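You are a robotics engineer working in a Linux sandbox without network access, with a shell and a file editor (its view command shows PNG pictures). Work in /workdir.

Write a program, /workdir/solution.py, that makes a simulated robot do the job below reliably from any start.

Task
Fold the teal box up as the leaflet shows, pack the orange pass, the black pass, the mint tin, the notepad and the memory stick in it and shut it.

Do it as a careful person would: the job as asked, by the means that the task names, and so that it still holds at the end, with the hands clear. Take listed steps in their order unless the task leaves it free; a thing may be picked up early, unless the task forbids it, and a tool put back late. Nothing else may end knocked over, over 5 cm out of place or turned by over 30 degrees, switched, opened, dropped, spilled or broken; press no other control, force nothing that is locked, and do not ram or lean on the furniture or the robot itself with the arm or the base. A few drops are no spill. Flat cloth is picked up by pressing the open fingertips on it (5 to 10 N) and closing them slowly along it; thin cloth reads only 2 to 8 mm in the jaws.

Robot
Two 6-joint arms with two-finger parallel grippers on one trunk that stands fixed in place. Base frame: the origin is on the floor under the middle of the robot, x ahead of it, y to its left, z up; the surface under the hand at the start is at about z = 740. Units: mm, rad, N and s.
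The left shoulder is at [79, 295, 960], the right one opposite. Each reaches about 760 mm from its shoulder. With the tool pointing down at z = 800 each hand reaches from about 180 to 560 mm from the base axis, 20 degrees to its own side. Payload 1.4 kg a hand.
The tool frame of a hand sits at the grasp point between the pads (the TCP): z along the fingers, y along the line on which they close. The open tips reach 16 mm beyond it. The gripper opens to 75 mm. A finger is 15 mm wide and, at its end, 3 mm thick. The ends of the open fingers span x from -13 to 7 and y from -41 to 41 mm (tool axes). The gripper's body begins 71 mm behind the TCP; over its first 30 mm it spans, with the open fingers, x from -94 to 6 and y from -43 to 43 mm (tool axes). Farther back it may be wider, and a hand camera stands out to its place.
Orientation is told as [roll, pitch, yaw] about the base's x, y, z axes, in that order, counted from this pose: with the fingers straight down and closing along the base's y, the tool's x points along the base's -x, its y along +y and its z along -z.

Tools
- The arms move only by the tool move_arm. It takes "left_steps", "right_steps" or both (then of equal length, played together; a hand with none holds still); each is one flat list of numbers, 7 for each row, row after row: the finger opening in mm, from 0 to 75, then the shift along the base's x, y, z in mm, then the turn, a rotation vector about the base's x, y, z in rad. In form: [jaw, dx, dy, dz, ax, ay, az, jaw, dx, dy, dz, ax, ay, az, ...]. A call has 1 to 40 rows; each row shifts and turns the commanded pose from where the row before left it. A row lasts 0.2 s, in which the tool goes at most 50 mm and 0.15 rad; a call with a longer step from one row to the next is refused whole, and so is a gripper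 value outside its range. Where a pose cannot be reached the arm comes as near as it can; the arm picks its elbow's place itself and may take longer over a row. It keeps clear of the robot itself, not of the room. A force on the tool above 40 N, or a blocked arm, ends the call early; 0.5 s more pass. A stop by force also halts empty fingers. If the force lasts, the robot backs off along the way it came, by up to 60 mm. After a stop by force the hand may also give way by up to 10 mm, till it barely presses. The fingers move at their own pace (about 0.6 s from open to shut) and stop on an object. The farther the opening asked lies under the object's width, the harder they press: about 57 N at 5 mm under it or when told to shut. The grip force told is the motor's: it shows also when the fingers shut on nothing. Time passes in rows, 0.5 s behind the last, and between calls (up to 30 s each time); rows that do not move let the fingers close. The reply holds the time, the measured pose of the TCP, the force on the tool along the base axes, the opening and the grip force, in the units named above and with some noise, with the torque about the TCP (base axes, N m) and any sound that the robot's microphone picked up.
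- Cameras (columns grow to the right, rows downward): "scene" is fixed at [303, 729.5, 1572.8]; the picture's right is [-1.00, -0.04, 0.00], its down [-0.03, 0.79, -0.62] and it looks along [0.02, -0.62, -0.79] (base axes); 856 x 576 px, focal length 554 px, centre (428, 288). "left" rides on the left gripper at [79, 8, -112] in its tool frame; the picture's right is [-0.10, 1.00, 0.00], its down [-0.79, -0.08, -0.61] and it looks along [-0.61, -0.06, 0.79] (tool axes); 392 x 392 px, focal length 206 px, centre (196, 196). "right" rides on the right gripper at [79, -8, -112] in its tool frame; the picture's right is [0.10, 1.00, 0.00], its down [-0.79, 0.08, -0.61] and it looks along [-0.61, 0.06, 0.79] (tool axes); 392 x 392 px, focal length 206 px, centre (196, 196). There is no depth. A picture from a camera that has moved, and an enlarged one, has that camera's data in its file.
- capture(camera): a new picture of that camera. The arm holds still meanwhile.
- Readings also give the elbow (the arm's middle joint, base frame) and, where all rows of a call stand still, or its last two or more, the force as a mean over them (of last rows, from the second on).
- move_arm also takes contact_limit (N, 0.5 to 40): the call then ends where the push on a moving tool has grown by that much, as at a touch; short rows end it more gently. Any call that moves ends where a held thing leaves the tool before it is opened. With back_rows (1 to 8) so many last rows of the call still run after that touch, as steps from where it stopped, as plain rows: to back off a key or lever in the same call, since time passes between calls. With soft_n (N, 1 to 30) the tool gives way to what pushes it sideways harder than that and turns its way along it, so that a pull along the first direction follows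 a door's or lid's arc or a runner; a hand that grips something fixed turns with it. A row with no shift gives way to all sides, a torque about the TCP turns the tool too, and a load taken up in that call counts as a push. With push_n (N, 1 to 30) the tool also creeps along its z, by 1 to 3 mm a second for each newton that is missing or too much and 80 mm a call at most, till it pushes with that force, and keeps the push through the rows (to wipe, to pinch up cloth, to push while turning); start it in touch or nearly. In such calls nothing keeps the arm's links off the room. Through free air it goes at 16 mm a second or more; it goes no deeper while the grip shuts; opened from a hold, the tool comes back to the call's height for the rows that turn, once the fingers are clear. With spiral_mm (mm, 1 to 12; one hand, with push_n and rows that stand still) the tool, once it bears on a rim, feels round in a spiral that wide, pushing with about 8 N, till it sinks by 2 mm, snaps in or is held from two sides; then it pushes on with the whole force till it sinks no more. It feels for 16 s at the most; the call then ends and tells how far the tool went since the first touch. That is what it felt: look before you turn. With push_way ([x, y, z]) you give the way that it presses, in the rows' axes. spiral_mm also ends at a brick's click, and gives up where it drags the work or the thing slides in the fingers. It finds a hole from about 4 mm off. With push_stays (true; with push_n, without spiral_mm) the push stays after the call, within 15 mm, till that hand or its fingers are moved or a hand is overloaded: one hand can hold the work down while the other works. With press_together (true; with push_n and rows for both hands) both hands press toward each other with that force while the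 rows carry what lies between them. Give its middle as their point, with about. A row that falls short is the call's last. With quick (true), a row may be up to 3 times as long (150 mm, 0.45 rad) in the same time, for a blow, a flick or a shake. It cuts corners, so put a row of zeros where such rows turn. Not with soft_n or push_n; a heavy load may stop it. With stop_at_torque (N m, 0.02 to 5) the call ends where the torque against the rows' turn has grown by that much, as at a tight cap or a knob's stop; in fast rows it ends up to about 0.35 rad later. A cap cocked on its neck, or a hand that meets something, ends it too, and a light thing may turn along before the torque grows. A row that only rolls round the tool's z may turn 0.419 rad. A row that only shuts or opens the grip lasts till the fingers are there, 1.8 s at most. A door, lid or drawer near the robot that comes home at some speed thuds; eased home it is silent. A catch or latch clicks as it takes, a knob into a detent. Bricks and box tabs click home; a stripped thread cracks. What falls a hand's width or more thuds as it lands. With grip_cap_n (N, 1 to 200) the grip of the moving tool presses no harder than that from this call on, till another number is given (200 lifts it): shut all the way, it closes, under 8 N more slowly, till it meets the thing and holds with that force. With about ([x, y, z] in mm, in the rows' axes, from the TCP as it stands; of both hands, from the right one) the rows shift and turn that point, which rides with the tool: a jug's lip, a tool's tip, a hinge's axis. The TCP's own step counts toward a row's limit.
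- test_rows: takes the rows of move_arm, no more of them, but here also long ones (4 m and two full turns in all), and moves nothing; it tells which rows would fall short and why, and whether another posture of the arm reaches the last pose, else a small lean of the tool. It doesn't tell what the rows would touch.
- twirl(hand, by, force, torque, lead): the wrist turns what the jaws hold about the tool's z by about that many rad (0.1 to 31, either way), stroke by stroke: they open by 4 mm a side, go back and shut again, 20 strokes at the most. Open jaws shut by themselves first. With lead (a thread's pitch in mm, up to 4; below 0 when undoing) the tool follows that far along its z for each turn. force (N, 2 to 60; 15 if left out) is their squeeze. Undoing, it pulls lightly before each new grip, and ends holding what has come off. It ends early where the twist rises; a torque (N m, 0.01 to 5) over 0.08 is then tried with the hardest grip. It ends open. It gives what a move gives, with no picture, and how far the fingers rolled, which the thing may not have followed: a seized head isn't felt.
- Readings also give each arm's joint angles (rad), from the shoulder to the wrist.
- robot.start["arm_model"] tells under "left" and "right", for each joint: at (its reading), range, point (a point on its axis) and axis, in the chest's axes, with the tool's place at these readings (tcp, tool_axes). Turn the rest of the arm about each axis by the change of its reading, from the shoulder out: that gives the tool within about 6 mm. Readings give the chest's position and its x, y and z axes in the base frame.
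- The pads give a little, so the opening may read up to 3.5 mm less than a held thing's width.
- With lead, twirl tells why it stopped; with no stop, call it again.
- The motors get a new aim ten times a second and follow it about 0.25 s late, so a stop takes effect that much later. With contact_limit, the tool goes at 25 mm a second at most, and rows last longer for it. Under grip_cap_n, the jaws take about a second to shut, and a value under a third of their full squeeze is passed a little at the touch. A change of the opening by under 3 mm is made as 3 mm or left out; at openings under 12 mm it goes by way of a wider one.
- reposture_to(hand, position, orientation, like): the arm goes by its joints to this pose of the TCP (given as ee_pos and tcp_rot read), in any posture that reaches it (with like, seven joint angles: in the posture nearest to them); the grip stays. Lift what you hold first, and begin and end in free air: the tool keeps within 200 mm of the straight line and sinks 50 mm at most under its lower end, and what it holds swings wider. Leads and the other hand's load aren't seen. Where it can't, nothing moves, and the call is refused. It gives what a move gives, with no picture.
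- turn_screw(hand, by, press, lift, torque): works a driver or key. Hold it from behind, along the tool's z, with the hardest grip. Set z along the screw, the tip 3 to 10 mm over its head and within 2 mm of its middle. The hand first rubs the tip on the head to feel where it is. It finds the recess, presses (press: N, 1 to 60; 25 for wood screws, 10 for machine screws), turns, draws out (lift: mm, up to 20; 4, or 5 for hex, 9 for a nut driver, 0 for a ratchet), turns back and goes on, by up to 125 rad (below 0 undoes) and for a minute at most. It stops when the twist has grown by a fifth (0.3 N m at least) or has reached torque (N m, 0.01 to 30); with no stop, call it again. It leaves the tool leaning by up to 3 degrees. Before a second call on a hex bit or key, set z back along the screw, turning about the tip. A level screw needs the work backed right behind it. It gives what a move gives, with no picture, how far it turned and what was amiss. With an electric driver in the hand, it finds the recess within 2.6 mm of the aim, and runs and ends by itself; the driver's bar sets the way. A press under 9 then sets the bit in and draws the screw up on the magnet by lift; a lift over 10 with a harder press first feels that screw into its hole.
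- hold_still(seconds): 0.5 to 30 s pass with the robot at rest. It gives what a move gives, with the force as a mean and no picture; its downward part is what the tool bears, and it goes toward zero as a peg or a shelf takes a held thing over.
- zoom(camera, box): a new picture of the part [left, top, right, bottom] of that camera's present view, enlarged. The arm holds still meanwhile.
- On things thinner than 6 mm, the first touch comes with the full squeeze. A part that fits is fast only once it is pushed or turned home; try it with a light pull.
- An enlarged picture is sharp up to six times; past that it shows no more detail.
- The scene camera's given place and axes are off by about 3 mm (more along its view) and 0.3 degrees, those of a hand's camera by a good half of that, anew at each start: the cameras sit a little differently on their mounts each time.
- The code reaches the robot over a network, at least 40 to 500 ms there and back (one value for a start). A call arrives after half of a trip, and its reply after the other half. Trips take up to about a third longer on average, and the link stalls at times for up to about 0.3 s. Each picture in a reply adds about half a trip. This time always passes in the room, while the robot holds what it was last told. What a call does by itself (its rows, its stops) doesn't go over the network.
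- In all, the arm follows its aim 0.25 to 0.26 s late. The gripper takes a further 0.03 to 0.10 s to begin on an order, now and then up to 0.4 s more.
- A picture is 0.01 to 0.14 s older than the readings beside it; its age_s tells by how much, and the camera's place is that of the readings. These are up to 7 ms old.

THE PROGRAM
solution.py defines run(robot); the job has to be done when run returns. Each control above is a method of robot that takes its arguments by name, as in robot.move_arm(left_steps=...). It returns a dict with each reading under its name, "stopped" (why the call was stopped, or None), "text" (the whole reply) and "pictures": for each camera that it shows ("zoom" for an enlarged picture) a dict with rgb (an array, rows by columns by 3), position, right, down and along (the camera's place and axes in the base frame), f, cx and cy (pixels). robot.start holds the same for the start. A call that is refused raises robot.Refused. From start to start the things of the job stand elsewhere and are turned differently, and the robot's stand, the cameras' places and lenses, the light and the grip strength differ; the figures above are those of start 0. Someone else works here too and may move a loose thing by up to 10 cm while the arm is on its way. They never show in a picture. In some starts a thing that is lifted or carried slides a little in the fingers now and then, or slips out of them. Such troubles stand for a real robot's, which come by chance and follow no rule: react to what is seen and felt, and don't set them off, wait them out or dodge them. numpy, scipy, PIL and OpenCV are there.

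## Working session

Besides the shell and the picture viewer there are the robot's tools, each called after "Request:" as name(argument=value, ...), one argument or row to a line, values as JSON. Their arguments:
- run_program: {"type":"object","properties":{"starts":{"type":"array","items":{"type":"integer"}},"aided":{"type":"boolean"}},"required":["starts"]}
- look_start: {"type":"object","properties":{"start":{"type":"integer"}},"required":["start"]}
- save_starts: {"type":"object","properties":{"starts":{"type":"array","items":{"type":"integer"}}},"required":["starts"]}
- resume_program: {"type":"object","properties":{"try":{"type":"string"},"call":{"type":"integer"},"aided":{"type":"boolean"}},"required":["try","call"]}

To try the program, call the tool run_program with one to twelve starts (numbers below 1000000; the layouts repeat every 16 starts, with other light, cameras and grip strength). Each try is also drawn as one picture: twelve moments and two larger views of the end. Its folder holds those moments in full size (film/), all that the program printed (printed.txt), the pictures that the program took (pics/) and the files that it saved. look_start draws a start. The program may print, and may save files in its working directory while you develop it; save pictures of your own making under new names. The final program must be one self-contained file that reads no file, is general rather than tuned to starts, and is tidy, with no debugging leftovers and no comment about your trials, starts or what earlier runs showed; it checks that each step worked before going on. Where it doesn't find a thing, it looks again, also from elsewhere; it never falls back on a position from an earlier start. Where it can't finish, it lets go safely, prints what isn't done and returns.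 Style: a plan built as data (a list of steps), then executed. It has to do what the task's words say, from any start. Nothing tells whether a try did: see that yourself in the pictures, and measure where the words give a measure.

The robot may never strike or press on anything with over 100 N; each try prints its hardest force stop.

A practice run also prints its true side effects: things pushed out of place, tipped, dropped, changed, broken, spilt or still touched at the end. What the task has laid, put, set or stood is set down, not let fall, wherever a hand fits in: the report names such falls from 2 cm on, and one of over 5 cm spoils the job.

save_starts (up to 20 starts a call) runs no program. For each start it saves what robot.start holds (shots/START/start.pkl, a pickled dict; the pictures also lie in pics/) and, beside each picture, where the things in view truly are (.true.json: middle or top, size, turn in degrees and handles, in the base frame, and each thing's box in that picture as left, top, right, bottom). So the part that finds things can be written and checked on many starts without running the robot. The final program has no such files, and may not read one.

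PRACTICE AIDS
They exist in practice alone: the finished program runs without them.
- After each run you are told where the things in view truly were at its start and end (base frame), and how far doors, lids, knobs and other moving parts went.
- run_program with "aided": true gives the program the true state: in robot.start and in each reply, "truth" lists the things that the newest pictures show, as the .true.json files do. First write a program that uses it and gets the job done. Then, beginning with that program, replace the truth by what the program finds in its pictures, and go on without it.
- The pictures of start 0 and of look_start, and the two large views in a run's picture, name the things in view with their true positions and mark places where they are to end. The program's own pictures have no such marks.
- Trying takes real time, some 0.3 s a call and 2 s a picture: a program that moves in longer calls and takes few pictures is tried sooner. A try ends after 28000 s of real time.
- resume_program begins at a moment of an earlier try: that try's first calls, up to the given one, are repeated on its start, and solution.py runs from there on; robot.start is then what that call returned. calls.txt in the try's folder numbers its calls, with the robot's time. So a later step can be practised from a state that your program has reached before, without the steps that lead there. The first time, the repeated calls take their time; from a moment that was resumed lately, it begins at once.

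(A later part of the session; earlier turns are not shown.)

```bash
cd /workdir; grep -n "trouble" solution.py | head; grep -n "say(\|DEV\|truth\|open(\|pickle" solution.py | head
```

```text
2338:    except Exception as trouble:
2339:        print(f"Not done: {', '.join(f'{type(step).__name__} {step.name}' for step in plan)}; {trouble}.")
```

Request:
run_program(
  starts=[248,249,250,251,252,253,254,255,256,257,258,259],
)

```text
start 248: the program ran to its end; ended at 1300 s after 651 calls; force stops 0; side effects: none; picture: runs/116_start248/film.png
truly, at the start (base frame, mm): teal box middle [386.0, -141.0, 741.0], turned -8.0 degrees; orange pass middle [384.0, -517.0, 748.0], turned -167.0 degrees; teal box inside top [386.0, -140.0, 743.0], turned -8.0 degrees; black pass middle [596.0, -453.0, 748.0], turned 81.0 degrees; mint tin middle [267.0, 304.0, 749.0], turned 138.0 degrees; notepad middle [480.0, 345.0, 749.0], turned -95.0 degrees; memory stick middle [617.0, 251.0, 749.0], turned -170.0 degrees; teal box left lid wing middle [297.0, 108.0, 741.0], turned to 0.0 degrees (shut 90.0, open 0.0); teal box lid middle [418.0, 88.0, 741.0], turned to 0.0 degrees (shut 90.0, open 0.0); teal box left side middle [254.0, -122.0, 741.0], turned to 0.0 degrees (shut 90.0, open 0.0); teal box left front ear middle [237.0, -239.0, 741.0], turned to -0.0 degrees (shut 90.0, open 0.0); teal box left back ear middle [271.0, -6.0, 741.0], turned to 0.0 degrees (shut 90.0, open 0.0); teal box lid flap middle [434.0, 195.0, 741.0], turned to 0.0 degrees (shut 90.0, open 0.0); teal box front wall middle [369.0, -258.0, 741.0], turned to -0.0 degrees (shut 90.0, open 0.0); teal box back wall middle [402.0, -24.0, 741.0], turned to -0.0 degrees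 (shut 90.0, open 0.0); teal box wall top middle [364.0, -288.0, 741.0], turned to -0.0 degrees (shut 90.0, open 0.0)
truly, at the end (base frame, mm): teal box middle [349.0, -82.0, 741.0], turned -7.0 degrees; teal box wall top middle [339.0, -170.0, 794.0], turned to 93.6 degrees (shut 90.0, open 0.0); teal box front wall middle [338.0, -174.0, 768.0], turned to 89.5 degrees (shut 90.0, open 0.0); teal box inner wall middle [339.0, -166.0, 768.0], turned to 85.6 degrees (shut 90.0, open 0.0); teal box lid flap middle [340.0, -162.0, 769.0], turned to 86.7 degrees (shut 90.0, open 0.0); green lanyard head middle [300.0, -839.0, 795.0], turned -90.0 degrees
truly, parts that move: teal box left lid wing turns from 90 (shut) to 0 (open) degrees: 0 at the start, 0 to 160.3 on the way, 90.5 at the end; teal box lid turns from 90 (shut) to 0 (open) degrees: 0 at the start, -1.6 to 93.2 on the way, 93.1 at the end; teal box left side turns from 90 (shut) to 0 (open) degrees: 0 at the start, 0 to 160.1 on the way, 90.6 at the end; teal box left front ear turns from 90 (shut) to 0 (open) degrees: -0 at the start, -75.7 to 144.8 on the way, 89.6 at the end; teal box left back ear turns from 90 (shut) to 0 (open) degrees: 0 at the start, -75.7 to 153.2 on the way, 90.8 at the end; teal box lid flap turns from 90 (shut) to 0 (open) degrees: 0 at the start, 0 to 133.3 on the way, 86.7 at the end; teal box front wall turns from 90 (shut) to 0 (open) degrees: -0 at the start, -0.1 to 90.6 on the way, 89.5 at the end; teal box back wall turns from 90 (shut) to 0 (open) degrees: -0 at the start, -0.1 to 38.5 on the way, 38.5 at the end

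start 249: the program ran to its end; ended at 1372 s after 720 calls; force stops 0; side effects: none; picture: runs/116_start249/film.png
truly, at the start (base frame, mm): teal box middle [445.0, -4.0, 741.0], turned -12.0 degrees; orange pass middle [350.0, -358.0, 748.0], turned -114.0 degrees; teal box inside top [445.0, -2.0, 743.0], turned -12.0 degrees; black pass middle [497.0, -427.0, 748.0], turned 24.0 degrees; mint tin middle [320.0, 384.0, 749.0], turned 46.0 degrees; notepad middle [396.0, 506.0, 749.0], turned 95.0 degrees; memory stick middle [506.0, 429.0, 749.0], turned 133.0 degrees; teal box left lid wing middle [373.0, 251.0, 741.0], turned to 0.0 degrees (shut 90.0, open 0.0); teal box left back ear middle [338.0, 138.0, 741.0], turned to 0.0 degrees (shut 90.0, open 0.0); green lanyard head middle [350.0, -739.0, 795.0], turned -90.0 degrees; teal box lid middle [492.0, 222.0, 741.0], turned to 0.0 degrees (shut 90.0, open 0.0); teal box back wall middle [469.0, 112.0, 741.0], turned to -0.0 degrees (shut 90.0, open 0.0); teal box left side middle [314.0, 23.0, 741.0], turned to 0.0 degrees (shut 90.0, open 0.0); teal box lid flap middle [514.0, 328.0, 741.0], turned to 0.0 degrees (shut 90.0, open 0.0); teal box inner wall middle [408.0, -178.0, 741.0], turned to -0.0 degrees (shut 90.0, open 0.0); pass sleeve middle [250.0, -811.0, 784.0], turned -90.0 degrees
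truly, at the end (base frame, mm): green lanyard head middle [350.0, -739.0, 795.0], turned -90.0 degrees; teal box wall top middle [401.0, -172.0, 795.0], turned to 90.2 degrees (shut 90.0, open 0.0); pass sleeve middle [250.0, -811.0, 784.0], turned -90.0 degrees; teal box front wall middle [401.0, -176.0, 768.0], turned to 89.5 degrees (shut 90.0, open 0.0); teal box inner wall middle [402.0, -169.0, 768.0], turned to 89.0 degrees (shut 90.0, open 0.0); teal box lid flap middle [403.0, -164.0, 767.0], turned to 86.0 degrees (shut 90.0, open 0.0); long lanyard rest middle [341.0, -815.0, 765.0], turned -90.0 degrees
truly, parts that move: teal box left lid wing turns from 90 (shut) to 0 (open) degrees: 0 at the start, 0 to 149.5 on the way, 88.9 at the end; teal box left back ear turns from 90 (shut) to 0 (open) degrees: 0 at the start, -78.1 to 161.4 on the way, 91.6 at the end; teal box lid turns from 90 (shut) to 0 (open) degrees: 0 at the start, -1.5 to 93.9 on the way, 93.8 at the end; teal box back wall turns from 90 (shut) to 0 (open) degrees: -0 at the start, -0.1 to 88 on the way, 87.9 at the end; teal box left side turns from 90 (shut) to 0 (open) degrees: 0 at the start, 0 to 160.8 on the way, 90.4 at the end; teal box lid flap turns from 90 (shut) to 0 (open) degrees: 0 at the start, 0 to 131.6 on the way, 86 at the end; teal box inner wall turns from 90 (shut) to 0 (open) degrees: -0 at the start, -2.7 to 110.4 on the way, 89 at the end; teal box wall top turns from 90 (shut) to 0 (open) degrees: -0 at the start, -0 to 104.8 on the way, 90.2 at the end

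start 250: the program ran to its end; ended at 1482 s after 777 calls; force stops 0; side effects: none; picture: runs/116_start250/film.png
truly, at the start (base frame, mm): teal box middle [425.0, 141.0, 741.0], turned 143.0 degrees; orange pass middle [414.0, -241.0, 748.0], turned -172.0 degrees; teal box inside top [424.0, 139.0, 743.0], turned 143.0 degrees; black pass middle [616.0, -221.0, 748.0], turned -101.0 degrees; mint tin middle [332.0, 510.0, 749.0], turned -69.0 degrees; notepad middle [540.0, 431.0, 749.0], turned -12.0 degrees; memory stick middle [427.0, 521.0, 749.0], turned 106.0 degrees; teal box lid flap middle [219.0, -129.0, 741.0], turned to 0.0 degrees (shut 90.0, open 0.0); teal box left lid wing middle [381.0, -120.0, 741.0], turned to 0.0 degrees (shut 90.0, open 0.0); green lanyard head middle [350.0, -689.0, 795.0], turned -90.0 degrees; teal box right front ear middle [391.0, 315.0, 741.0], turned to 0.0 degrees (shut 90.0, open 0.0); teal box lid middle [285.0, -43.0, 741.0], turned to -0.0 degrees (shut 90.0, open 0.0); teal box right side middle [319.0, 222.0, 741.0], turned to 0.0 degrees (shut 90.0, open 0.0); teal box left back ear middle [460.0, -33.0, 741.0], turned to 0.0 degrees (shut 90.0, open 0.0); long lanyard rest middle [341.0, -765.0, 765.0], turned -90.0 degrees
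truly, at the end (base frame, mm): teal box middle [333.0, 93.0, 741.0], turned 170.0 degrees; teal box inside top [333.0, 91.0, 743.0], turned 170.0 degrees; teal box lid middle [332.0, 86.0, 791.0], turned to 94.4 degrees (shut 90.0, open 0.0); teal box wall top middle [348.0, 180.0, 795.0], turned to 90.3 degrees (shut 90.0, open 0.0); teal box back wall middle [318.0, 1.0, 768.0], turned to 87.8 degrees (shut 90.0, open 0.0); teal box right lid wing middle [232.0, 105.0, 770.0], turned to 90.0 degrees (shut 90.0, open 0.0); teal box lid flap middle [347.0, 172.0, 766.0], turned to 85.4 degrees (shut 90.0, open 0.0); teal box inner wall middle [347.0, 176.0, 768.0], turned to 88.9 degrees (shut 90.0, open 0.0); teal box right side middle [229.0, 110.0, 768.0], turned to 90.5 degrees (shut 90.0, open 0.0); teal box front wall middle [349.0, 183.0, 768.0], turned to 89.5 degrees (shut 90.0, open 0.0); teal box left lid wing middle [433.0, 71.0, 770.0], turned to 90.1 degrees (shut 90.0, open 0.0); teal box right front ear middle [272.0, 193.0, 768.0], turned to 89.6 degrees (shut 90.0, open 0.0); teal box left side middle [438.0, 75.0, 768.0], turned to 90.6 degrees (shut 90.0, open 0.0)
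truly, parts that move: teal box lid flap turns from 90 (shut) to 0 (open) degrees: 0 at the start, 0 to 131.6 on the way, 85.4 at the end; teal box left lid wing turns from 90 (shut) to 0 (open) degrees: 0 at the start, 0 to 161.4 on the way, 90.1 at the end; teal box right front ear turns from 90 (shut) to 0 (open) degrees: 0 at the start, -72.5 to 139.3 on the way, 89.6 at the end; teal box lid turns from 90 (shut) to 0 (open) degrees: -0 at the start, -2.1 to 94.4 on the way, 94.4 at the end; teal box right side turns from 90 (shut) to 0 (open) degrees: 0 at the start, 0 to 159.3 on the way, 90.5 at the end; teal box left back ear turns from 90 (shut) to 0 (open) degrees: 0 at the start, -75.6 to 168.5 on the way, 90.2 at the end; teal box inner wall turns from 90 (shut) to 0 (open) degrees: -0 at the start, -0.1 to 109.9 on the way, 88.9 at the end; teal box wall top turns from 90 (shut) to 0 (open) degrees: -0 at the start, -0 to 105.7 on the way, 90.3 at the end
Not done: SetBack box, Shut lid; the box doesn't stay as it should.

start 251: the program ran to its end; ended at 1585 s after 702 calls; force stops 0; side effects: none; picture: runs/116_start251/film.png
truly, at the start (base frame, mm): teal box middle [326.0, -21.0, 741.0], turned 3.0 degrees; orange pass middle [248.0, -390.0, 748.0], turned -22.0 degrees; teal box inside top [326.0, -19.0, 743.0], turned 3.0 degrees; black pass middle [375.0, -315.0, 748.0], turned -23.0 degrees; mint tin middle [506.0, 480.0, 749.0], turned 124.0 degrees; notepad middle [488.0, 349.0, 749.0], turned 118.0 degrees; memory stick middle [324.0, 481.0, 749.0], turned 124.0 degrees; teal box left side middle [193.0, -26.0, 741.0], turned to 0.0 degrees (shut 90.0, open 0.0); teal box front wall middle [331.0, -139.0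, 741.0], turned to -0.0 degrees (shut 90.0, open 0.0); teal box left front ear middle [198.0, -144.0, 741.0], turned to -0.0 degrees (shut 90.0, open 0.0); teal box back wall middle [321.0, 98.0, 741.0], turned to -0.0 degrees (shut 90.0, open 0.0); teal box wall top middle [332.0, -169.0, 741.0], turned to -0.0 degrees (shut 90.0, open 0.0); teal box left back ear middle [188.0, 91.0, 741.0], turned to 0.0 degrees (shut 90.0, open 0.0); teal box inner wall middle [334.0, -198.0, 741.0], turned to -0.0 degrees (shut 90.0, open 0.0); teal box right side middle [459.0, -15.0, 741.0], turned to 0.0 degrees (shut 90.0, open 0.0); teal box right front ear middle [464.0, -132.0, 741.0], turned to -0.0 degrees (shut 90.0, open 0.0)
truly, at the end (base frame, mm): green lanyard head middle [250.0, -689.0, 795.0], turned -90.0 degrees; pass sleeve middle [150.0, -761.0, 784.0], turned -90.0 degrees; long lanyard rest middle [241.0, -765.0, 765.0], turned -90.0 degrees; teal box wall top middle [394.0, -125.0, 795.0], turned to 89.5 degrees (shut 90.0, open 0.0); teal box front wall middle [394.0, -129.0, 768.0], turned to 89.5 degrees (shut 90.0, open 0.0); teal box inner wall middle [394.0, -121.0, 769.0], turned to 89.7 degrees (shut 90.0, open 0.0); teal box lid flap middle [394.0, -117.0, 766.0], turned to 85.7 degrees (shut 90.0, open 0.0)
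truly, parts that move: teal box left side turns from 90 (shut) to 0 (open) degrees: 0 at the start, 0 to 152.3 on the way, 90.5 at the end; teal box front wall turns from 90 (shut) to 0 (open) degrees: -0 at the start, -0.1 to 90.6 on the way, 89.5 at the end; teal box left front ear turns from 90 (shut) to 0 (open) degrees: -0 at the start, -42 to 140 on the way, 89.6 at the end; teal box back wall turns from 90 (shut) to 0 (open) degrees: -0 at the start, -0 to 88 on the way, 87.9 at the end; teal box wall top turns from 90 (shut) to 0 (open) degrees: -0 at the start, -0 to 99.6 on the way, 89.5 at the end; teal box left back ear turns from 90 (shut) to 0 (open) degrees: 0 at the start, -50.3 to 158.9 on the way, 91.7 at the end; teal box inner wall turns from 90 (shut) to 0 (open) degrees: -0 at the start, -0.6 to 110.5 on the way, 89.7 at the end; teal box right side turns from 90 (shut) to 0 (open) degrees: 0 at the start, 0 to 151.4 on the way, 90.5 at the end

start 252: the program ran to its end; ended at 1362 s after 698 calls; force stops 0; side effects: none; picture: runs/116_start252/film.png
truly, at the start (base frame, mm): teal box middle [425.0, -112.0, 741.0], turned -9.0 degrees; orange pass middle [271.0, -417.0, 748.0], turned 86.0 degrees; teal box inside top [425.0, -110.0, 743.0], turned -9.0 degrees; black pass middle [406.0, -477.0, 748.0], turned 1.0 degrees; mint tin middle [298.0, 270.0, 749.0], turned -152.0 degrees; notepad middle [304.0, 451.0, 749.0], turned 174.0 degrees; memory stick middle [446.0, 350.0, 749.0], turned 137.0 degrees; teal box left lid wing middle [339.0, 139.0, 741.0], turned to 0.0 degrees (shut 90.0, open 0.0); teal box left side middle [293.0, -92.0, 741.0], turned to 0.0 degrees (shut 90.0, open 0.0); teal box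 front wall middle [407.0, -229.0, 741.0], turned to -0.0 degrees (shut 90.0, open 0.0); teal box left front ear middle [275.0, -208.0, 741.0], turned to -0.0 degrees (shut 90.0, open 0.0); teal box left back ear middle [311.0, 24.0, 741.0], turned to 0.0 degrees (shut 90.0, open 0.0); teal box wall top middle [402.0, -258.0, 741.0], turned to -0.0 degrees (shut 90.0, open 0.0); teal box inner wall middle [398.0, -287.0, 741.0], turned to -0.0 degrees (shut 90.0, open 0.0); teal box lid middle [460.0, 117.0, 741.0], turned to 0.0 degrees (shut 90.0, open 0.0); teal box back wall middle [443.0, 5.0, 741.0], turned to -0.0 degrees (shut 90.0, open 0.0)
truly, at the end (base frame, mm): teal box middle [361.0, -115.0, 741.0], turned -1.0 degrees; teal box wall top middle [360.0, -203.0, 794.0], turned to 90.7 degrees (shut 90.0, open 0.0); teal box front wall middle [360.0, -206.0, 768.0], turned to 89.5 degrees (shut 90.0, open 0.0); teal box inner wall middle [360.0, -199.0, 768.0], turned to 88.5 degrees (shut 90.0, open 0.0); teal box lid flap middle [360.0, -195.0, 766.0], turned to 85.5 degrees (shut 90.0, open 0.0); green lanyard head middle [300.0, -789.0, 795.0], turned -90.0 degrees; teal box left side middle [255.0, -113.0, 768.0], turned to 90.5 degrees (shut 90.0, open 0.0); teal box left lid wing middle [259.0, -109.0, 770.0], turned to 90.8 degrees (shut 90.0, open 0.0); teal box lid middle [361.0, -108.0, 791.0], turned to 94.3 degrees (shut 90.0, open 0.0)
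truly, parts that move: teal box left lid wing turns from 90 (shut) to 0 (open) degrees: 0 at the start, 0 to 154.6 on the way, 90.8 at the end; teal box left side turns from 90 (shut) to 0 (open) degrees: 0 at the start, 0 to 160.3 on the way, 90.5 at the end; teal box front wall turns from 90 (shut) to 0 (open) degrees: -0 at the start, -0.1 to 90.5 on the way, 89.5 at the end; teal box left front ear turns from 90 (shut) to 0 (open) degrees: -0 at the start, -76.4 to 140.7 on the way, 89.6 at the end; teal box left back ear turns from 90 (shut) to 0 (open) degrees: 0 at the start, -76.3 to 154.1 on the way, 91.3 at the end; teal box wall top turns from 90 (shut) to 0 (open) degrees: -0 at the start, -0 to 108.3 on the way, 90.7 at the end; teal box inner wall turns from 90 (shut) to 0 (open) degrees: -0 at the start, -0.5 to 110 on the way, 88.5 at the end; teal box lid turns from 90 (shut) to 0 (open) degrees: 0 at the start, -1.8 to 94.3 on the way, 94.3 at the end

start 253: the program ran to its end; ended at 1517 s after 775 calls; force stops 0; side effects: none; picture: runs/116_start253/film.png
truly, at the start (base frame, mm): teal box middle [382.0, -137.0, 741.0], turned 31.0 degrees; orange pass middle [371.0, -456.0, 748.0], turned -34.0 degrees; teal box inside top [381.0, -136.0, 743.0], turned 31.0 degrees; black pass middle [572.0, -341.0, 748.0], turned 129.0 degrees; mint tin middle [492.0, 338.0, 749.0], turned -11.0 degrees; notepad middle [458.0, 226.0, 749.0], turned -91.0 degrees; memory stick middle [537.0, 448.0, 749.0], turned -5.0 degrees; teal box left side middle [268.0, -205.0, 741.0], turned to 0.0 degrees (shut 90.0, open 0.0); teal box front wall middle [443.0, -239.0, 741.0], turned to -0.0 degrees (shut 90.0, open 0.0); teal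 box back wall middle [322.0, -35.0, 741.0], turned to -0.0 degrees (shut 90.0, open 0.0); teal box wall top middle [458.0, -264.0, 741.0], turned to -0.0 degrees (shut 90.0, open 0.0); teal box left front ear middle [328.0, -306.0, 741.0], turned to -0.0 degrees (shut 90.0, open 0.0); teal box right lid wing middle [368.0, 128.0, 741.0], turned to 0.0 degrees (shut 90.0, open 0.0); teal box left back ear middle [208.0, -104.0, 741.0], turned to 0.0 degrees (shut 90.0, open 0.0); teal box right side middle [497.0, -69.0, 741.0], turned to 0.0 degrees (shut 90.0, open 0.0); teal box lid middle [264.0, 62.0, 741.0], turned to -0.0 degrees (shut 90.0, open 0.0)
truly, at the end (base frame, mm): teal box middle [371.0, -66.0, 741.0], turned 1.0 degrees; green lanyard head middle [300.0, -789.0, 795.0], turned -90.0 degrees; teal box wall top middle [372.0, -154.0, 795.0], turned to 89.9 degrees (shut 90.0, open 0.0); teal box front wall middle [372.0, -158.0, 768.0], turned to 89.5 degrees (shut 90.0, open 0.0); teal box inner wall middle [372.0, -151.0, 768.0], turned to 89.3 degrees (shut 90.0, open 0.0); teal box lid flap middle [372.0, -146.0, 766.0], turned to 85.6 degrees (shut 90.0, open 0.0)
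truly, parts that move: teal box left side turns from 90 (shut) to 0 (open) degrees: 0 at the start, 0 to 159.7 on the way, 90.4 at the end; teal box front wall turns from 90 (shut) to 0 (open) degrees: -0 at the start, -0.1 to 90.5 on the way, 89.5 at the end; teal box back wall turns from 90 (shut) to 0 (open) degrees: -0 at the start, -0.1 to 90.6 on the way, 88 at the end; teal box wall top turns from 90 (shut) to 0 (open) degrees: -0 at the start, -0 to 105.1 on the way, 89.9 at the end; teal box left front ear turns from 90 (shut) to 0 (open) degrees: -0 at the start, -74 to 140.1 on the way, 89.6 at the end; teal box right lid wing turns from 90 (shut) to 0 (open) degrees: 0 at the start, 0 to 153.2 on the way, 91.1 at the end; teal box left back ear turns from 90 (shut) to 0 (open) degrees: 0 at the start, -74.5 to 157.2 on the way, 92 at the end; teal box right side turns from 90 (shut) to 0 (open) degrees: 0 at the start, 0 to 144.2 on the way, 89.7 at the end

start 254: the program ran to its end; ended at 1717 s after 885 calls; force stops 0; side effects: none; picture: runs/116_start254/film.png
truly, at the start (base frame, mm): teal box middle [454.0, 42.0, 741.0], turned -10.0 degrees; orange pass middle [347.0, -234.0, 748.0], turned 11.0 degrees; teal box inside top [454.0, 44.0, 743.0], turned -10.0 degrees; black pass middle [705.0, -250.0, 748.0], turned 34.0 degrees; mint tin middle [535.0, 450.0, 749.0], turned -5.0 degrees; notepad middle [545.0, 578.0, 749.0], turned 167.0 degrees; memory stick middle [340.0, 483.0, 749.0], turned -162.0 degrees; teal box left front ear middle [303.0, -51.0, 741.0], turned to -0.0 degrees (shut 90.0, open 0.0); teal box left lid wing middle [374.0, 295.0, 741.0], turned to 0.0 degrees (shut 90.0, open 0.0);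 teal box left back ear middle [343.0, 181.0, 741.0], turned to 0.0 degrees (shut 90.0, open 0.0); teal box left side middle [323.0, 65.0, 741.0], turned to 0.0 degrees (shut 90.0, open 0.0); teal box lid middle [494.0, 270.0, 741.0], turned to 0.0 degrees (shut 90.0, open 0.0); teal box back wall middle [474.0, 159.0, 741.0], turned to -0.0 degrees (shut 90.0, open 0.0); teal box front wall middle [434.0, -74.0, 741.0], turned to -0.0 degrees (shut 90.0, open 0.0); teal box wall top middle [428.0, -104.0, 741.0], turned to -0.0 degrees (shut 90.0, open 0.0); teal box inner wall middle [423.0, -133.0, 741.0], turned to -0.0 degrees (shut 90.0, open 0.0)
truly, at the end (base frame, mm): teal box middle [424.0, -76.0, 741.0], turned -16.0 degrees; green lanyard head middle [350.0, -689.0, 795.0], turned -90.0 degrees; pass sleeve middle [250.0, -761.0, 784.0], turned -90.0 degrees; long lanyard rest middle [341.0, -765.0, 765.0], turned -90.0 degrees; teal box wall top middle [399.0, -161.0, 794.0], turned to 93.9 degrees (shut 90.0, open 0.0); teal box front wall middle [398.0, -164.0, 768.0], turned to 89.5 degrees (shut 90.0, open 0.0); teal box inner wall middle [400.0, -157.0, 768.0], turned to 85.3 degrees (shut 90.0, open 0.0); teal box lid flap middle [401.0, -153.0, 767.0], turned to 86.1 degrees (shut 90.0, open 0.0)
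truly, parts that move: teal box left front ear turns from 90 (shut) to 0 (open) degrees: -0 at the start, -78.6 to 140.2 on the way, 89.6 at the end; teal box left lid wing turns from 90 (shut) to 0 (open) degrees: 0 at the start, 0 to 155.6 on the way, 89.7 at the end; teal box left back ear turns from 90 (shut) to 0 (open) degrees: 0 at the start, -78.6 to 153.9 on the way, 91.2 at the end; teal box left side turns from 90 (shut) to 0 (open) degrees: 0 at the start, 0 to 161 on the way, 90.8 at the end; teal box lid turns from 90 (shut) to 0 (open) degrees: 0 at the start, -1.5 to 93.9 on the way, 93.7 at the end; teal box back wall turns from 90 (shut) to 0 (open) degrees: -0 at the start, -0.1 to 88.2 on the way, 87.9 at the end; teal box front wall turns from 90 (shut) to 0 (open) degrees: -0 at the start, -0.1 to 90.6 on the way, 89.5 at the end; teal box wall top turns from 90 (shut) to 0 (open) degrees: -0 at the start, -0 to 112.6 on the way, 93.9 at the end

start 255: the program ran to its end; ended at 1479 s after 722 calls; force stops 0; side effects: none; picture: runs/116_start255/film.png
truly, at the start (base frame, mm): teal box middle [404.0, -71.0, 741.0], turned -7.0 degrees; orange pass middle [318.0, -452.0, 748.0], turned -157.0 degrees; teal box inside top [404.0, -69.0, 743.0], turned -7.0 degrees; black pass middle [483.0, -365.0, 748.0], turned -114.0 degrees; mint tin middle [320.0, 340.0, 749.0], turned 106.0 degrees; notepad middle [356.0, 465.0, 749.0], turned 93.0 degrees; memory stick middle [400.0, 377.0, 749.0], turned -58.0 degrees; teal box left lid wing middle [312.0, 178.0, 741.0], turned to 0.0 degrees (shut 90.0, open 0.0); teal box lid middle [433.0, 159.0, 741.0], turned to 0.0 degrees (shut 90.0, open 0.0); teal box left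 back ear middle [287.0, 63.0, 741.0], turned to 0.0 degrees (shut 90.0, open 0.0); teal box lid flap middle [448.0, 266.0, 741.0], turned to 0.0 degrees (shut 90.0, open 0.0); teal box back wall middle [419.0, 47.0, 741.0], turned to -0.0 degrees (shut 90.0, open 0.0); teal box right lid wing middle [556.0, 146.0, 741.0], turned to 0.0 degrees (shut 90.0, open 0.0); teal box left side middle [271.0, -53.0, 741.0], turned to 0.0 degrees (shut 90.0, open 0.0); teal box right back ear middle [551.0, 29.0, 741.0], turned to 0.0 degrees (shut 90.0, open 0.0); green lanyard head middle [300.0, -789.0, 795.0], turned -90.0 degrees
truly, at the end (base frame, mm): teal box middle [360.0, -73.0, 741.0], turned 0.0 degrees; green lanyard head middle [300.0, -789.0, 795.0], turned -90.0 degrees; teal box wall top middle [360.0, -161.0, 795.0], turned to 90.2 degrees (shut 90.0, open 0.0); teal box left front ear middle [283.0, -161.0, 768.0], turned to 89.6 degrees (shut 90.0, open 0.0); teal box front wall middle [360.0, -164.0, 768.0], turned to 89.5 degrees (shut 90.0, open 0.0); teal box inner wall middle [360.0, -157.0, 768.0], turned to 89.0 degrees (shut 90.0, open 0.0); teal box lid flap middle [360.0, -153.0, 766.0], turned to 85.9 degrees (shut 90.0, open 0.0)
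truly, parts that move: teal box left lid wing turns from 90 (shut) to 0 (open) degrees: 0 at the start, 0 to 155.8 on the way, 90.9 at the end; teal box lid turns from 90 (shut) to 0 (open) degrees: 0 at the start, -1.6 to 94 on the way, 94 at the end; teal box left back ear turns from 90 (shut) to 0 (open) degrees: 0 at the start, -73.3 to 152.9 on the way, 90.5 at the end; teal box lid flap turns from 90 (shut) to 0 (open) degrees: 0 at the start, 0 to 131.4 on the way, 85.9 at the end; teal box back wall turns from 90 (shut) to 0 (open) degrees: -0 at the start, -0.1 to 88.9 on the way, 88.1 at the end; teal box right lid wing turns from 90 (shut) to 0 (open) degrees: 0 at the start, 0 to 156.9 on the way, 93.5 at the end; teal box left side turns from 90 (shut) to 0 (open) degrees: 0 at the start, 0 to 159.3 on the way, 90.4 at the end; teal box right back ear turns from 90 (shut) to 0 (open) degrees: 0 at the start, -76.4 to 170.6 on the way, 93.7 at the end

start 256: the program ran to its end; ended at 1398 s after 726 calls; force stops 0; side effects: none; picture: runs/116_start256/film.png
truly, at the start (base frame, mm): teal box middle [365.0, -128.0, 741.0], turned -2.0 degrees; orange pass middle [271.0, -389.0, 748.0], turned -129.0 degrees; teal box inside top [365.0, -126.0, 743.0], turned -2.0 degrees; black pass middle [449.0, -418.0, 748.0], turned 164.0 degrees; mint tin middle [298.0, 353.0, 749.0], turned -4.0 degrees; notepad middle [403.0, 476.0, 749.0], turned -64.0 degrees; memory stick middle [384.0, 349.0, 749.0], turned 103.0 degrees; teal box left lid wing middle [252.0, 112.0, 741.0], turned to 0.0 degrees (shut 90.0, open 0.0); teal box lid middle [374.0, 104.0, 741.0], turned to 0.0 degrees (shut 90.0, open 0.0); teal box left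 side middle [232.0, -122.0, 741.0], turned to 0.0 degrees (shut 90.0, open 0.0); teal box lid flap middle [379.0, 212.0, 741.0], turned to 0.0 degrees (shut 90.0, open 0.0); teal box back wall middle [370.0, -9.0, 741.0], turned to -0.0 degrees (shut 90.0, open 0.0); teal box left back ear middle [237.0, -5.0, 741.0], turned to 0.0 degrees (shut 90.0, open 0.0); teal box front wall middle [360.0, -246.0, 741.0], turned to -0.0 degrees (shut 90.0, open 0.0); teal box left front ear middle [227.0, -239.0, 741.0], turned to -0.0 degrees (shut 90.0, open 0.0); teal box wall top middle [358.0, -276.0, 741.0], turned to -0.0 degrees (shut 90.0, open 0.0)
truly, at the end (base frame, mm): teal box middle [367.0, -61.0, 741.0], turned 0.0 degrees; green lanyard head middle [300.0, -789.0, 795.0], turned -90.0 degrees; teal box wall top middle [366.0, -149.0, 795.0], turned to 90.5 degrees (shut 90.0, open 0.0); teal box left front ear middle [289.0, -149.0, 768.0], turned to 89.6 degrees (shut 90.0, open 0.0); teal box front wall middle [366.0, -152.0, 768.0], turned to 89.5 degrees (shut 90.0, open 0.0); teal box inner wall middle [366.0, -145.0, 768.0], turned to 88.7 degrees (shut 90.0, open 0.0); teal box lid flap middle [366.0, -141.0, 770.0], turned to 87.0 degrees (shut 90.0, open 0.0)
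truly, parts that move: teal box left lid wing turns from 90 (shut) to 0 (open) degrees: 0 at the start, 0 to 154.8 on the way, 89.9 at the end; teal box lid turns from 90 (shut) to 0 (open) degrees: 0 at the start, -1.8 to 93.2 on the way, 92.8 at the end; teal box left side turns from 90 (shut) to 0 (open) degrees: 0 at the start, 0 to 159.7 on the way, 90.6 at the end; teal box lid flap turns from 90 (shut) to 0 (open) degrees: 0 at the start, 0 to 134.4 on the way, 87 at the end; teal box back wall turns from 90 (shut) to 0 (open) degrees: -0 at the start, -0.1 to 87.2 on the way, 87.2 at the end; teal box left back ear turns from 90 (shut) to 0 (open) degrees: 0 at the start, -74.6 to 155.1 on the way, 91.9 at the end; teal box front wall turns from 90 (shut) to 0 (open) degrees: -0 at the start, -0.1 to 90.6 on the way, 89.5 at the end; teal box left front ear turns from 90 (shut) to 0 (open) degrees: -0 at the start, -74.3 to 138.5 on the way, 89.6 at the end

start 257: the program ran to its end; ended at 1754 s after 774 calls; force stops 0; side effects: none; picture: runs/116_start257/film.png
truly, at the start (base frame, mm): teal box middle [402.0, -4.0, 741.0], turned -7.0 degrees; orange pass middle [357.0, -342.0, 748.0], turned 148.0 degrees; teal box inside top [402.0, -2.0, 743.0], turned -7.0 degrees; black pass middle [553.0, -266.0, 748.0], turned 24.0 degrees; mint tin middle [296.0, 429.0, 749.0], turned -62.0 degrees; notepad middle [418.0, 425.0, 749.0], turned 90.0 degrees; memory stick middle [639.0, 374.0, 749.0], turned -112.0 degrees; teal box left back ear middle [285.0, 130.0, 741.0], turned to 0.0 degrees (shut 90.0, open 0.0); teal box left lid wing middle [310.0, 245.0, 741.0], turned to 0.0 degrees (shut 90.0, open 0.0); teal box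 back wall middle [417.0, 113.0, 741.0], turned to -0.0 degrees (shut 90.0, open 0.0); teal box left side middle [270.0, 13.0, 741.0], turned to 0.0 degrees (shut 90.0, open 0.0); teal box lid middle [432.0, 225.0, 741.0], turned to 0.0 degrees (shut 90.0, open 0.0); green lanyard head middle [300.0, -689.0, 795.0], turned -90.0 degrees; teal box lid flap middle [446.0, 333.0, 741.0], turned to 0.0 degrees (shut 90.0, open 0.0); teal box inner wall middle [379.0, -180.0, 741.0], turned to -0.0 degrees (shut 90.0, open 0.0); teal box left front ear middle [255.0, -103.0, 741.0], turned to -0.0 degrees (shut 90.0, open 0.0)
truly, at the end (base frame, mm): teal box middle [376.0, -33.0, 741.0], turned -9.0 degrees; green lanyard head middle [300.0, -689.0, 795.0], turned -90.0 degrees; long lanyard rest middle [291.0, -765.0, 765.0], turned -90.0 degrees; teal box wall top middle [362.0, -120.0, 795.0], turned to 89.9 degrees (shut 90.0, open 0.0); teal box front wall middle [361.0, -123.0, 768.0], turned to 89.5 degrees (shut 90.0, open 0.0); teal box inner wall middle [362.0, -116.0, 768.0], turned to 89.3 degrees (shut 90.0, open 0.0); teal box lid flap middle [363.0, -112.0, 770.0], turned to 87.0 degrees (shut 90.0, open 0.0)
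truly, parts that move: teal box left back ear turns from 90 (shut) to 0 (open) degrees: 0 at the start, -78.9 to 157.7 on the way, 92.9 at the end; teal box left lid wing turns from 90 (shut) to 0 (open) degrees: 0 at the start, 0 to 159.1 on the way, 90.4 at the end; teal box back wall turns from 90 (shut) to 0 (open) degrees: -0 at the start, -0 to 38.3 on the way, 38.3 at the end; teal box left side turns from 90 (shut) to 0 (open) degrees: 0 at the start, 0 to 161.5 on the way, 90.6 at the end; teal box lid turns from 90 (shut) to 0 (open) degrees: 0 at the start, -1.6 to 93 on the way, 92.8 at the end; teal box lid flap turns from 90 (shut) to 0 (open) degrees: 0 at the start, 0 to 132.4 on the way, 87 at the end; teal box inner wall turns from 90 (shut) to 0 (open) degrees: -0 at the start, -4.7 to 110.2 on the way, 89.3 at the end; teal box left front ear turns from 90 (shut) to 0 (open) degrees: -0 at the start, -78.9 to 142.5 on the way, 89.6 at the end

start 258: the program ran to its end; ended at 1760 s after 740 calls; force stops 0; side effects: none; picture: runs/116_start258/film.png
truly, at the start (base frame, mm): teal box middle [419.0, -103.0, 741.0], turned -3.0 degrees; orange pass middle [321.0, -409.0, 748.0], turned 29.0 degrees; teal box inside top [419.0, -102.0, 743.0], turned -3.0 degrees; black pass middle [567.0, -400.0, 748.0], turned 39.0 degrees; mint tin middle [531.0, 318.0, 749.0], turned 171.0 degrees; notepad middle [352.0, 313.0, 749.0], turned 52.0 degrees; memory stick middle [613.0, 414.0, 749.0], turned 155.0 degrees; teal box left lid wing middle [308.0, 137.0, 741.0], turned to 0.0 degrees (shut 90.0, open 0.0); teal box left back ear middle [292.0, 21.0, 741.0], turned to 0.0 degrees (shut 90.0, open 0.0); teal box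 lid middle [431.0, 128.0, 741.0], turned to 0.0 degrees (shut 90.0, open 0.0); teal box back wall middle [425.0, 15.0, 741.0], turned to -0.0 degrees (shut 90.0, open 0.0); teal box lid flap middle [436.0, 236.0, 741.0], turned to 0.0 degrees (shut 90.0, open 0.0); teal box inner wall middle [410.0, -281.0, 741.0], turned to -0.0 degrees (shut 90.0, open 0.0); teal box left side middle [286.0, -97.0, 741.0], turned to 0.0 degrees (shut 90.0, open 0.0); teal box left front ear middle [280.0, -214.0, 741.0], turned to -0.0 degrees (shut 90.0, open 0.0); teal box wall top middle [411.0, -251.0, 741.0], turned to -0.0 degrees (shut 90.0, open 0.0)
truly, at the end (base frame, mm): teal box middle [387.0, -38.0, 741.0], turned 0.0 degrees; green lanyard head middle [350.0, -789.0, 795.0], turned -90.0 degrees; teal box left front ear middle [310.0, -127.0, 768.0], turned to 89.6 degrees (shut 90.0, open 0.0); teal box wall top middle [387.0, -127.0, 794.0], turned to 91.6 degrees (shut 90.0, open 0.0); teal box front wall middle [387.0, -130.0, 768.0], turned to 89.5 degrees (shut 90.0, open 0.0); teal box inner wall middle [387.0, -123.0, 768.0], turned to 87.7 degrees (shut 90.0, open 0.0); teal box lid flap middle [387.0, -118.0, 766.0], turned to 85.8 degrees (shut 90.0, open 0.0); pass sleeve middle [250.0, -861.0, 784.0], turned -90.0 degrees
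truly, parts that move: teal box left lid wing turns from 90 (shut) to 0 (open) degrees: 0 at the start, 0 to 158.9 on the way, 90.5 at the end; teal box left back ear turns from 90 (shut) to 0 (open) degrees: 0 at the start, -75.6 to 155.8 on the way, 92.4 at the end; teal box lid turns from 90 (shut) to 0 (open) degrees: 0 at the start, -1.6 to 94.1 on the way, 94.1 at the end; teal box back wall turns from 90 (shut) to 0 (open) degrees: -0 at the start, -0.1 to 87.3 on the way, 87.3 at the end; teal box lid flap turns from 90 (shut) to 0 (open) degrees: 0 at the start, 0 to 135.4 on the way, 85.8 at the end; teal box inner wall turns from 90 (shut) to 0 (open) degrees: -0 at the start, -0 to 107 on the way, 87.7 at the end; teal box left side turns from 90 (shut) to 0 (open) degrees: 0 at the start, 0 to 160 on the way, 90.6 at the end; teal box left front ear turns from 90 (shut) to 0 (open) degrees: -0 at the start, -73.5 to 142.3 on the way, 89.6 at the end

start 259: the program ran to its end; ended at 1669 s after 728 calls; force stops 0; side effects: none; picture: runs/116_start259/film.png
truly, at the start (base frame, mm): teal box middle [374.0, -178.0, 741.0], turned 15.0 degrees; orange pass middle [288.0, -488.0, 748.0], turned 118.0 degrees; teal box inside top [374.0, -176.0, 743.0], turned 15.0 degrees; black pass middle [593.0, -508.0, 748.0], turned 126.0 degrees; mint tin middle [272.0, 257.0, 749.0], turned 60.0 degrees; notepad middle [374.0, 344.0, 749.0], turned 155.0 degrees; memory stick middle [613.0, 230.0, 749.0], turned 9.0 degrees; teal box front wall middle [404.0, -292.0, 741.0], turned to -0.0 degrees (shut 90.0, open 0.0); teal box wall top middle [412.0, -321.0, 741.0], turned to -0.0 degrees (shut 90.0, open 0.0); teal box inner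 wall middle [419.0, -349.0, 741.0], turned to -0.0 degrees (shut 90.0, open 0.0); teal box left front ear middle [275.0, -325.0, 741.0], turned to -0.0 degrees (shut 90.0, open 0.0); teal box left side middle [245.0, -211.0, 741.0], turned to 0.0 degrees (shut 90.0, open 0.0); teal box right front ear middle [533.0, -257.0, 741.0], turned to -0.0 degrees (shut 90.0, open 0.0); teal box right side middle [503.0, -144.0, 741.0], turned to 0.0 degrees (shut 90.0, open 0.0); teal box back wall middle [344.0, -63.0, 741.0], turned to -0.0 degrees (shut 90.0, open 0.0); teal box left back ear middle [216.0, -98.0, 741.0], turned to 0.0 degrees (shut 90.0, open 0.0)
truly, at the end (base frame, mm): teal box middle [383.0, -69.0, 741.0], turned -8.0 degrees; teal box wall top middle [370.0, -157.0, 795.0], turned to 90.1 degrees (shut 90.0, open 0.0); teal box front wall middle [370.0, -160.0, 768.0], turned to 89.5 degrees (shut 90.0, open 0.0); teal box inner wall middle [371.0, -153.0, 768.0], turned to 89.1 degrees (shut 90.0, open 0.0); teal box lid flap middle [371.0, -149.0, 771.0], turned to 87.1 degrees (shut 90.0, open 0.0)
truly, parts that move: teal box front wall turns from 90 (shut) to 0 (open) degrees: -0 at the start, -0.1 to 90.6 on the way, 89.5 at the end; teal box wall top turns from 90 (shut) to 0 (open) degrees: -0 at the start, -0 to 97.7 on the way, 90.1 at the end; teal box inner wall turns from 90 (shut) to 0 (open) degrees: -0 at the start, -0 to 110.2 on the way, 89.1 at the end; teal box left front ear turns from 90 (shut) to 0 (open) degrees: -0 at the start, -76 to 138.1 on the way, 89.6 at the end; teal box left side turns from 90 (shut) to 0 (open) degrees: 0 at the start, 0 to 160.1 on the way, 90.5 at the end; teal box right front ear turns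 from 90 (shut) to 0 (open) degrees: -0 at the start, -76.1 to 144.5 on the way, 89.6 at the end; teal box right side turns from 90 (shut) to 0 (open) degrees: 0 at the start, 0 to 160.2 on the way, 90.5 at the end; teal box back wall turns from 90 (shut) to 0 (open) degrees: -0 at the start, -0.1 to 87.3 on the way, 87.3 at the end
```

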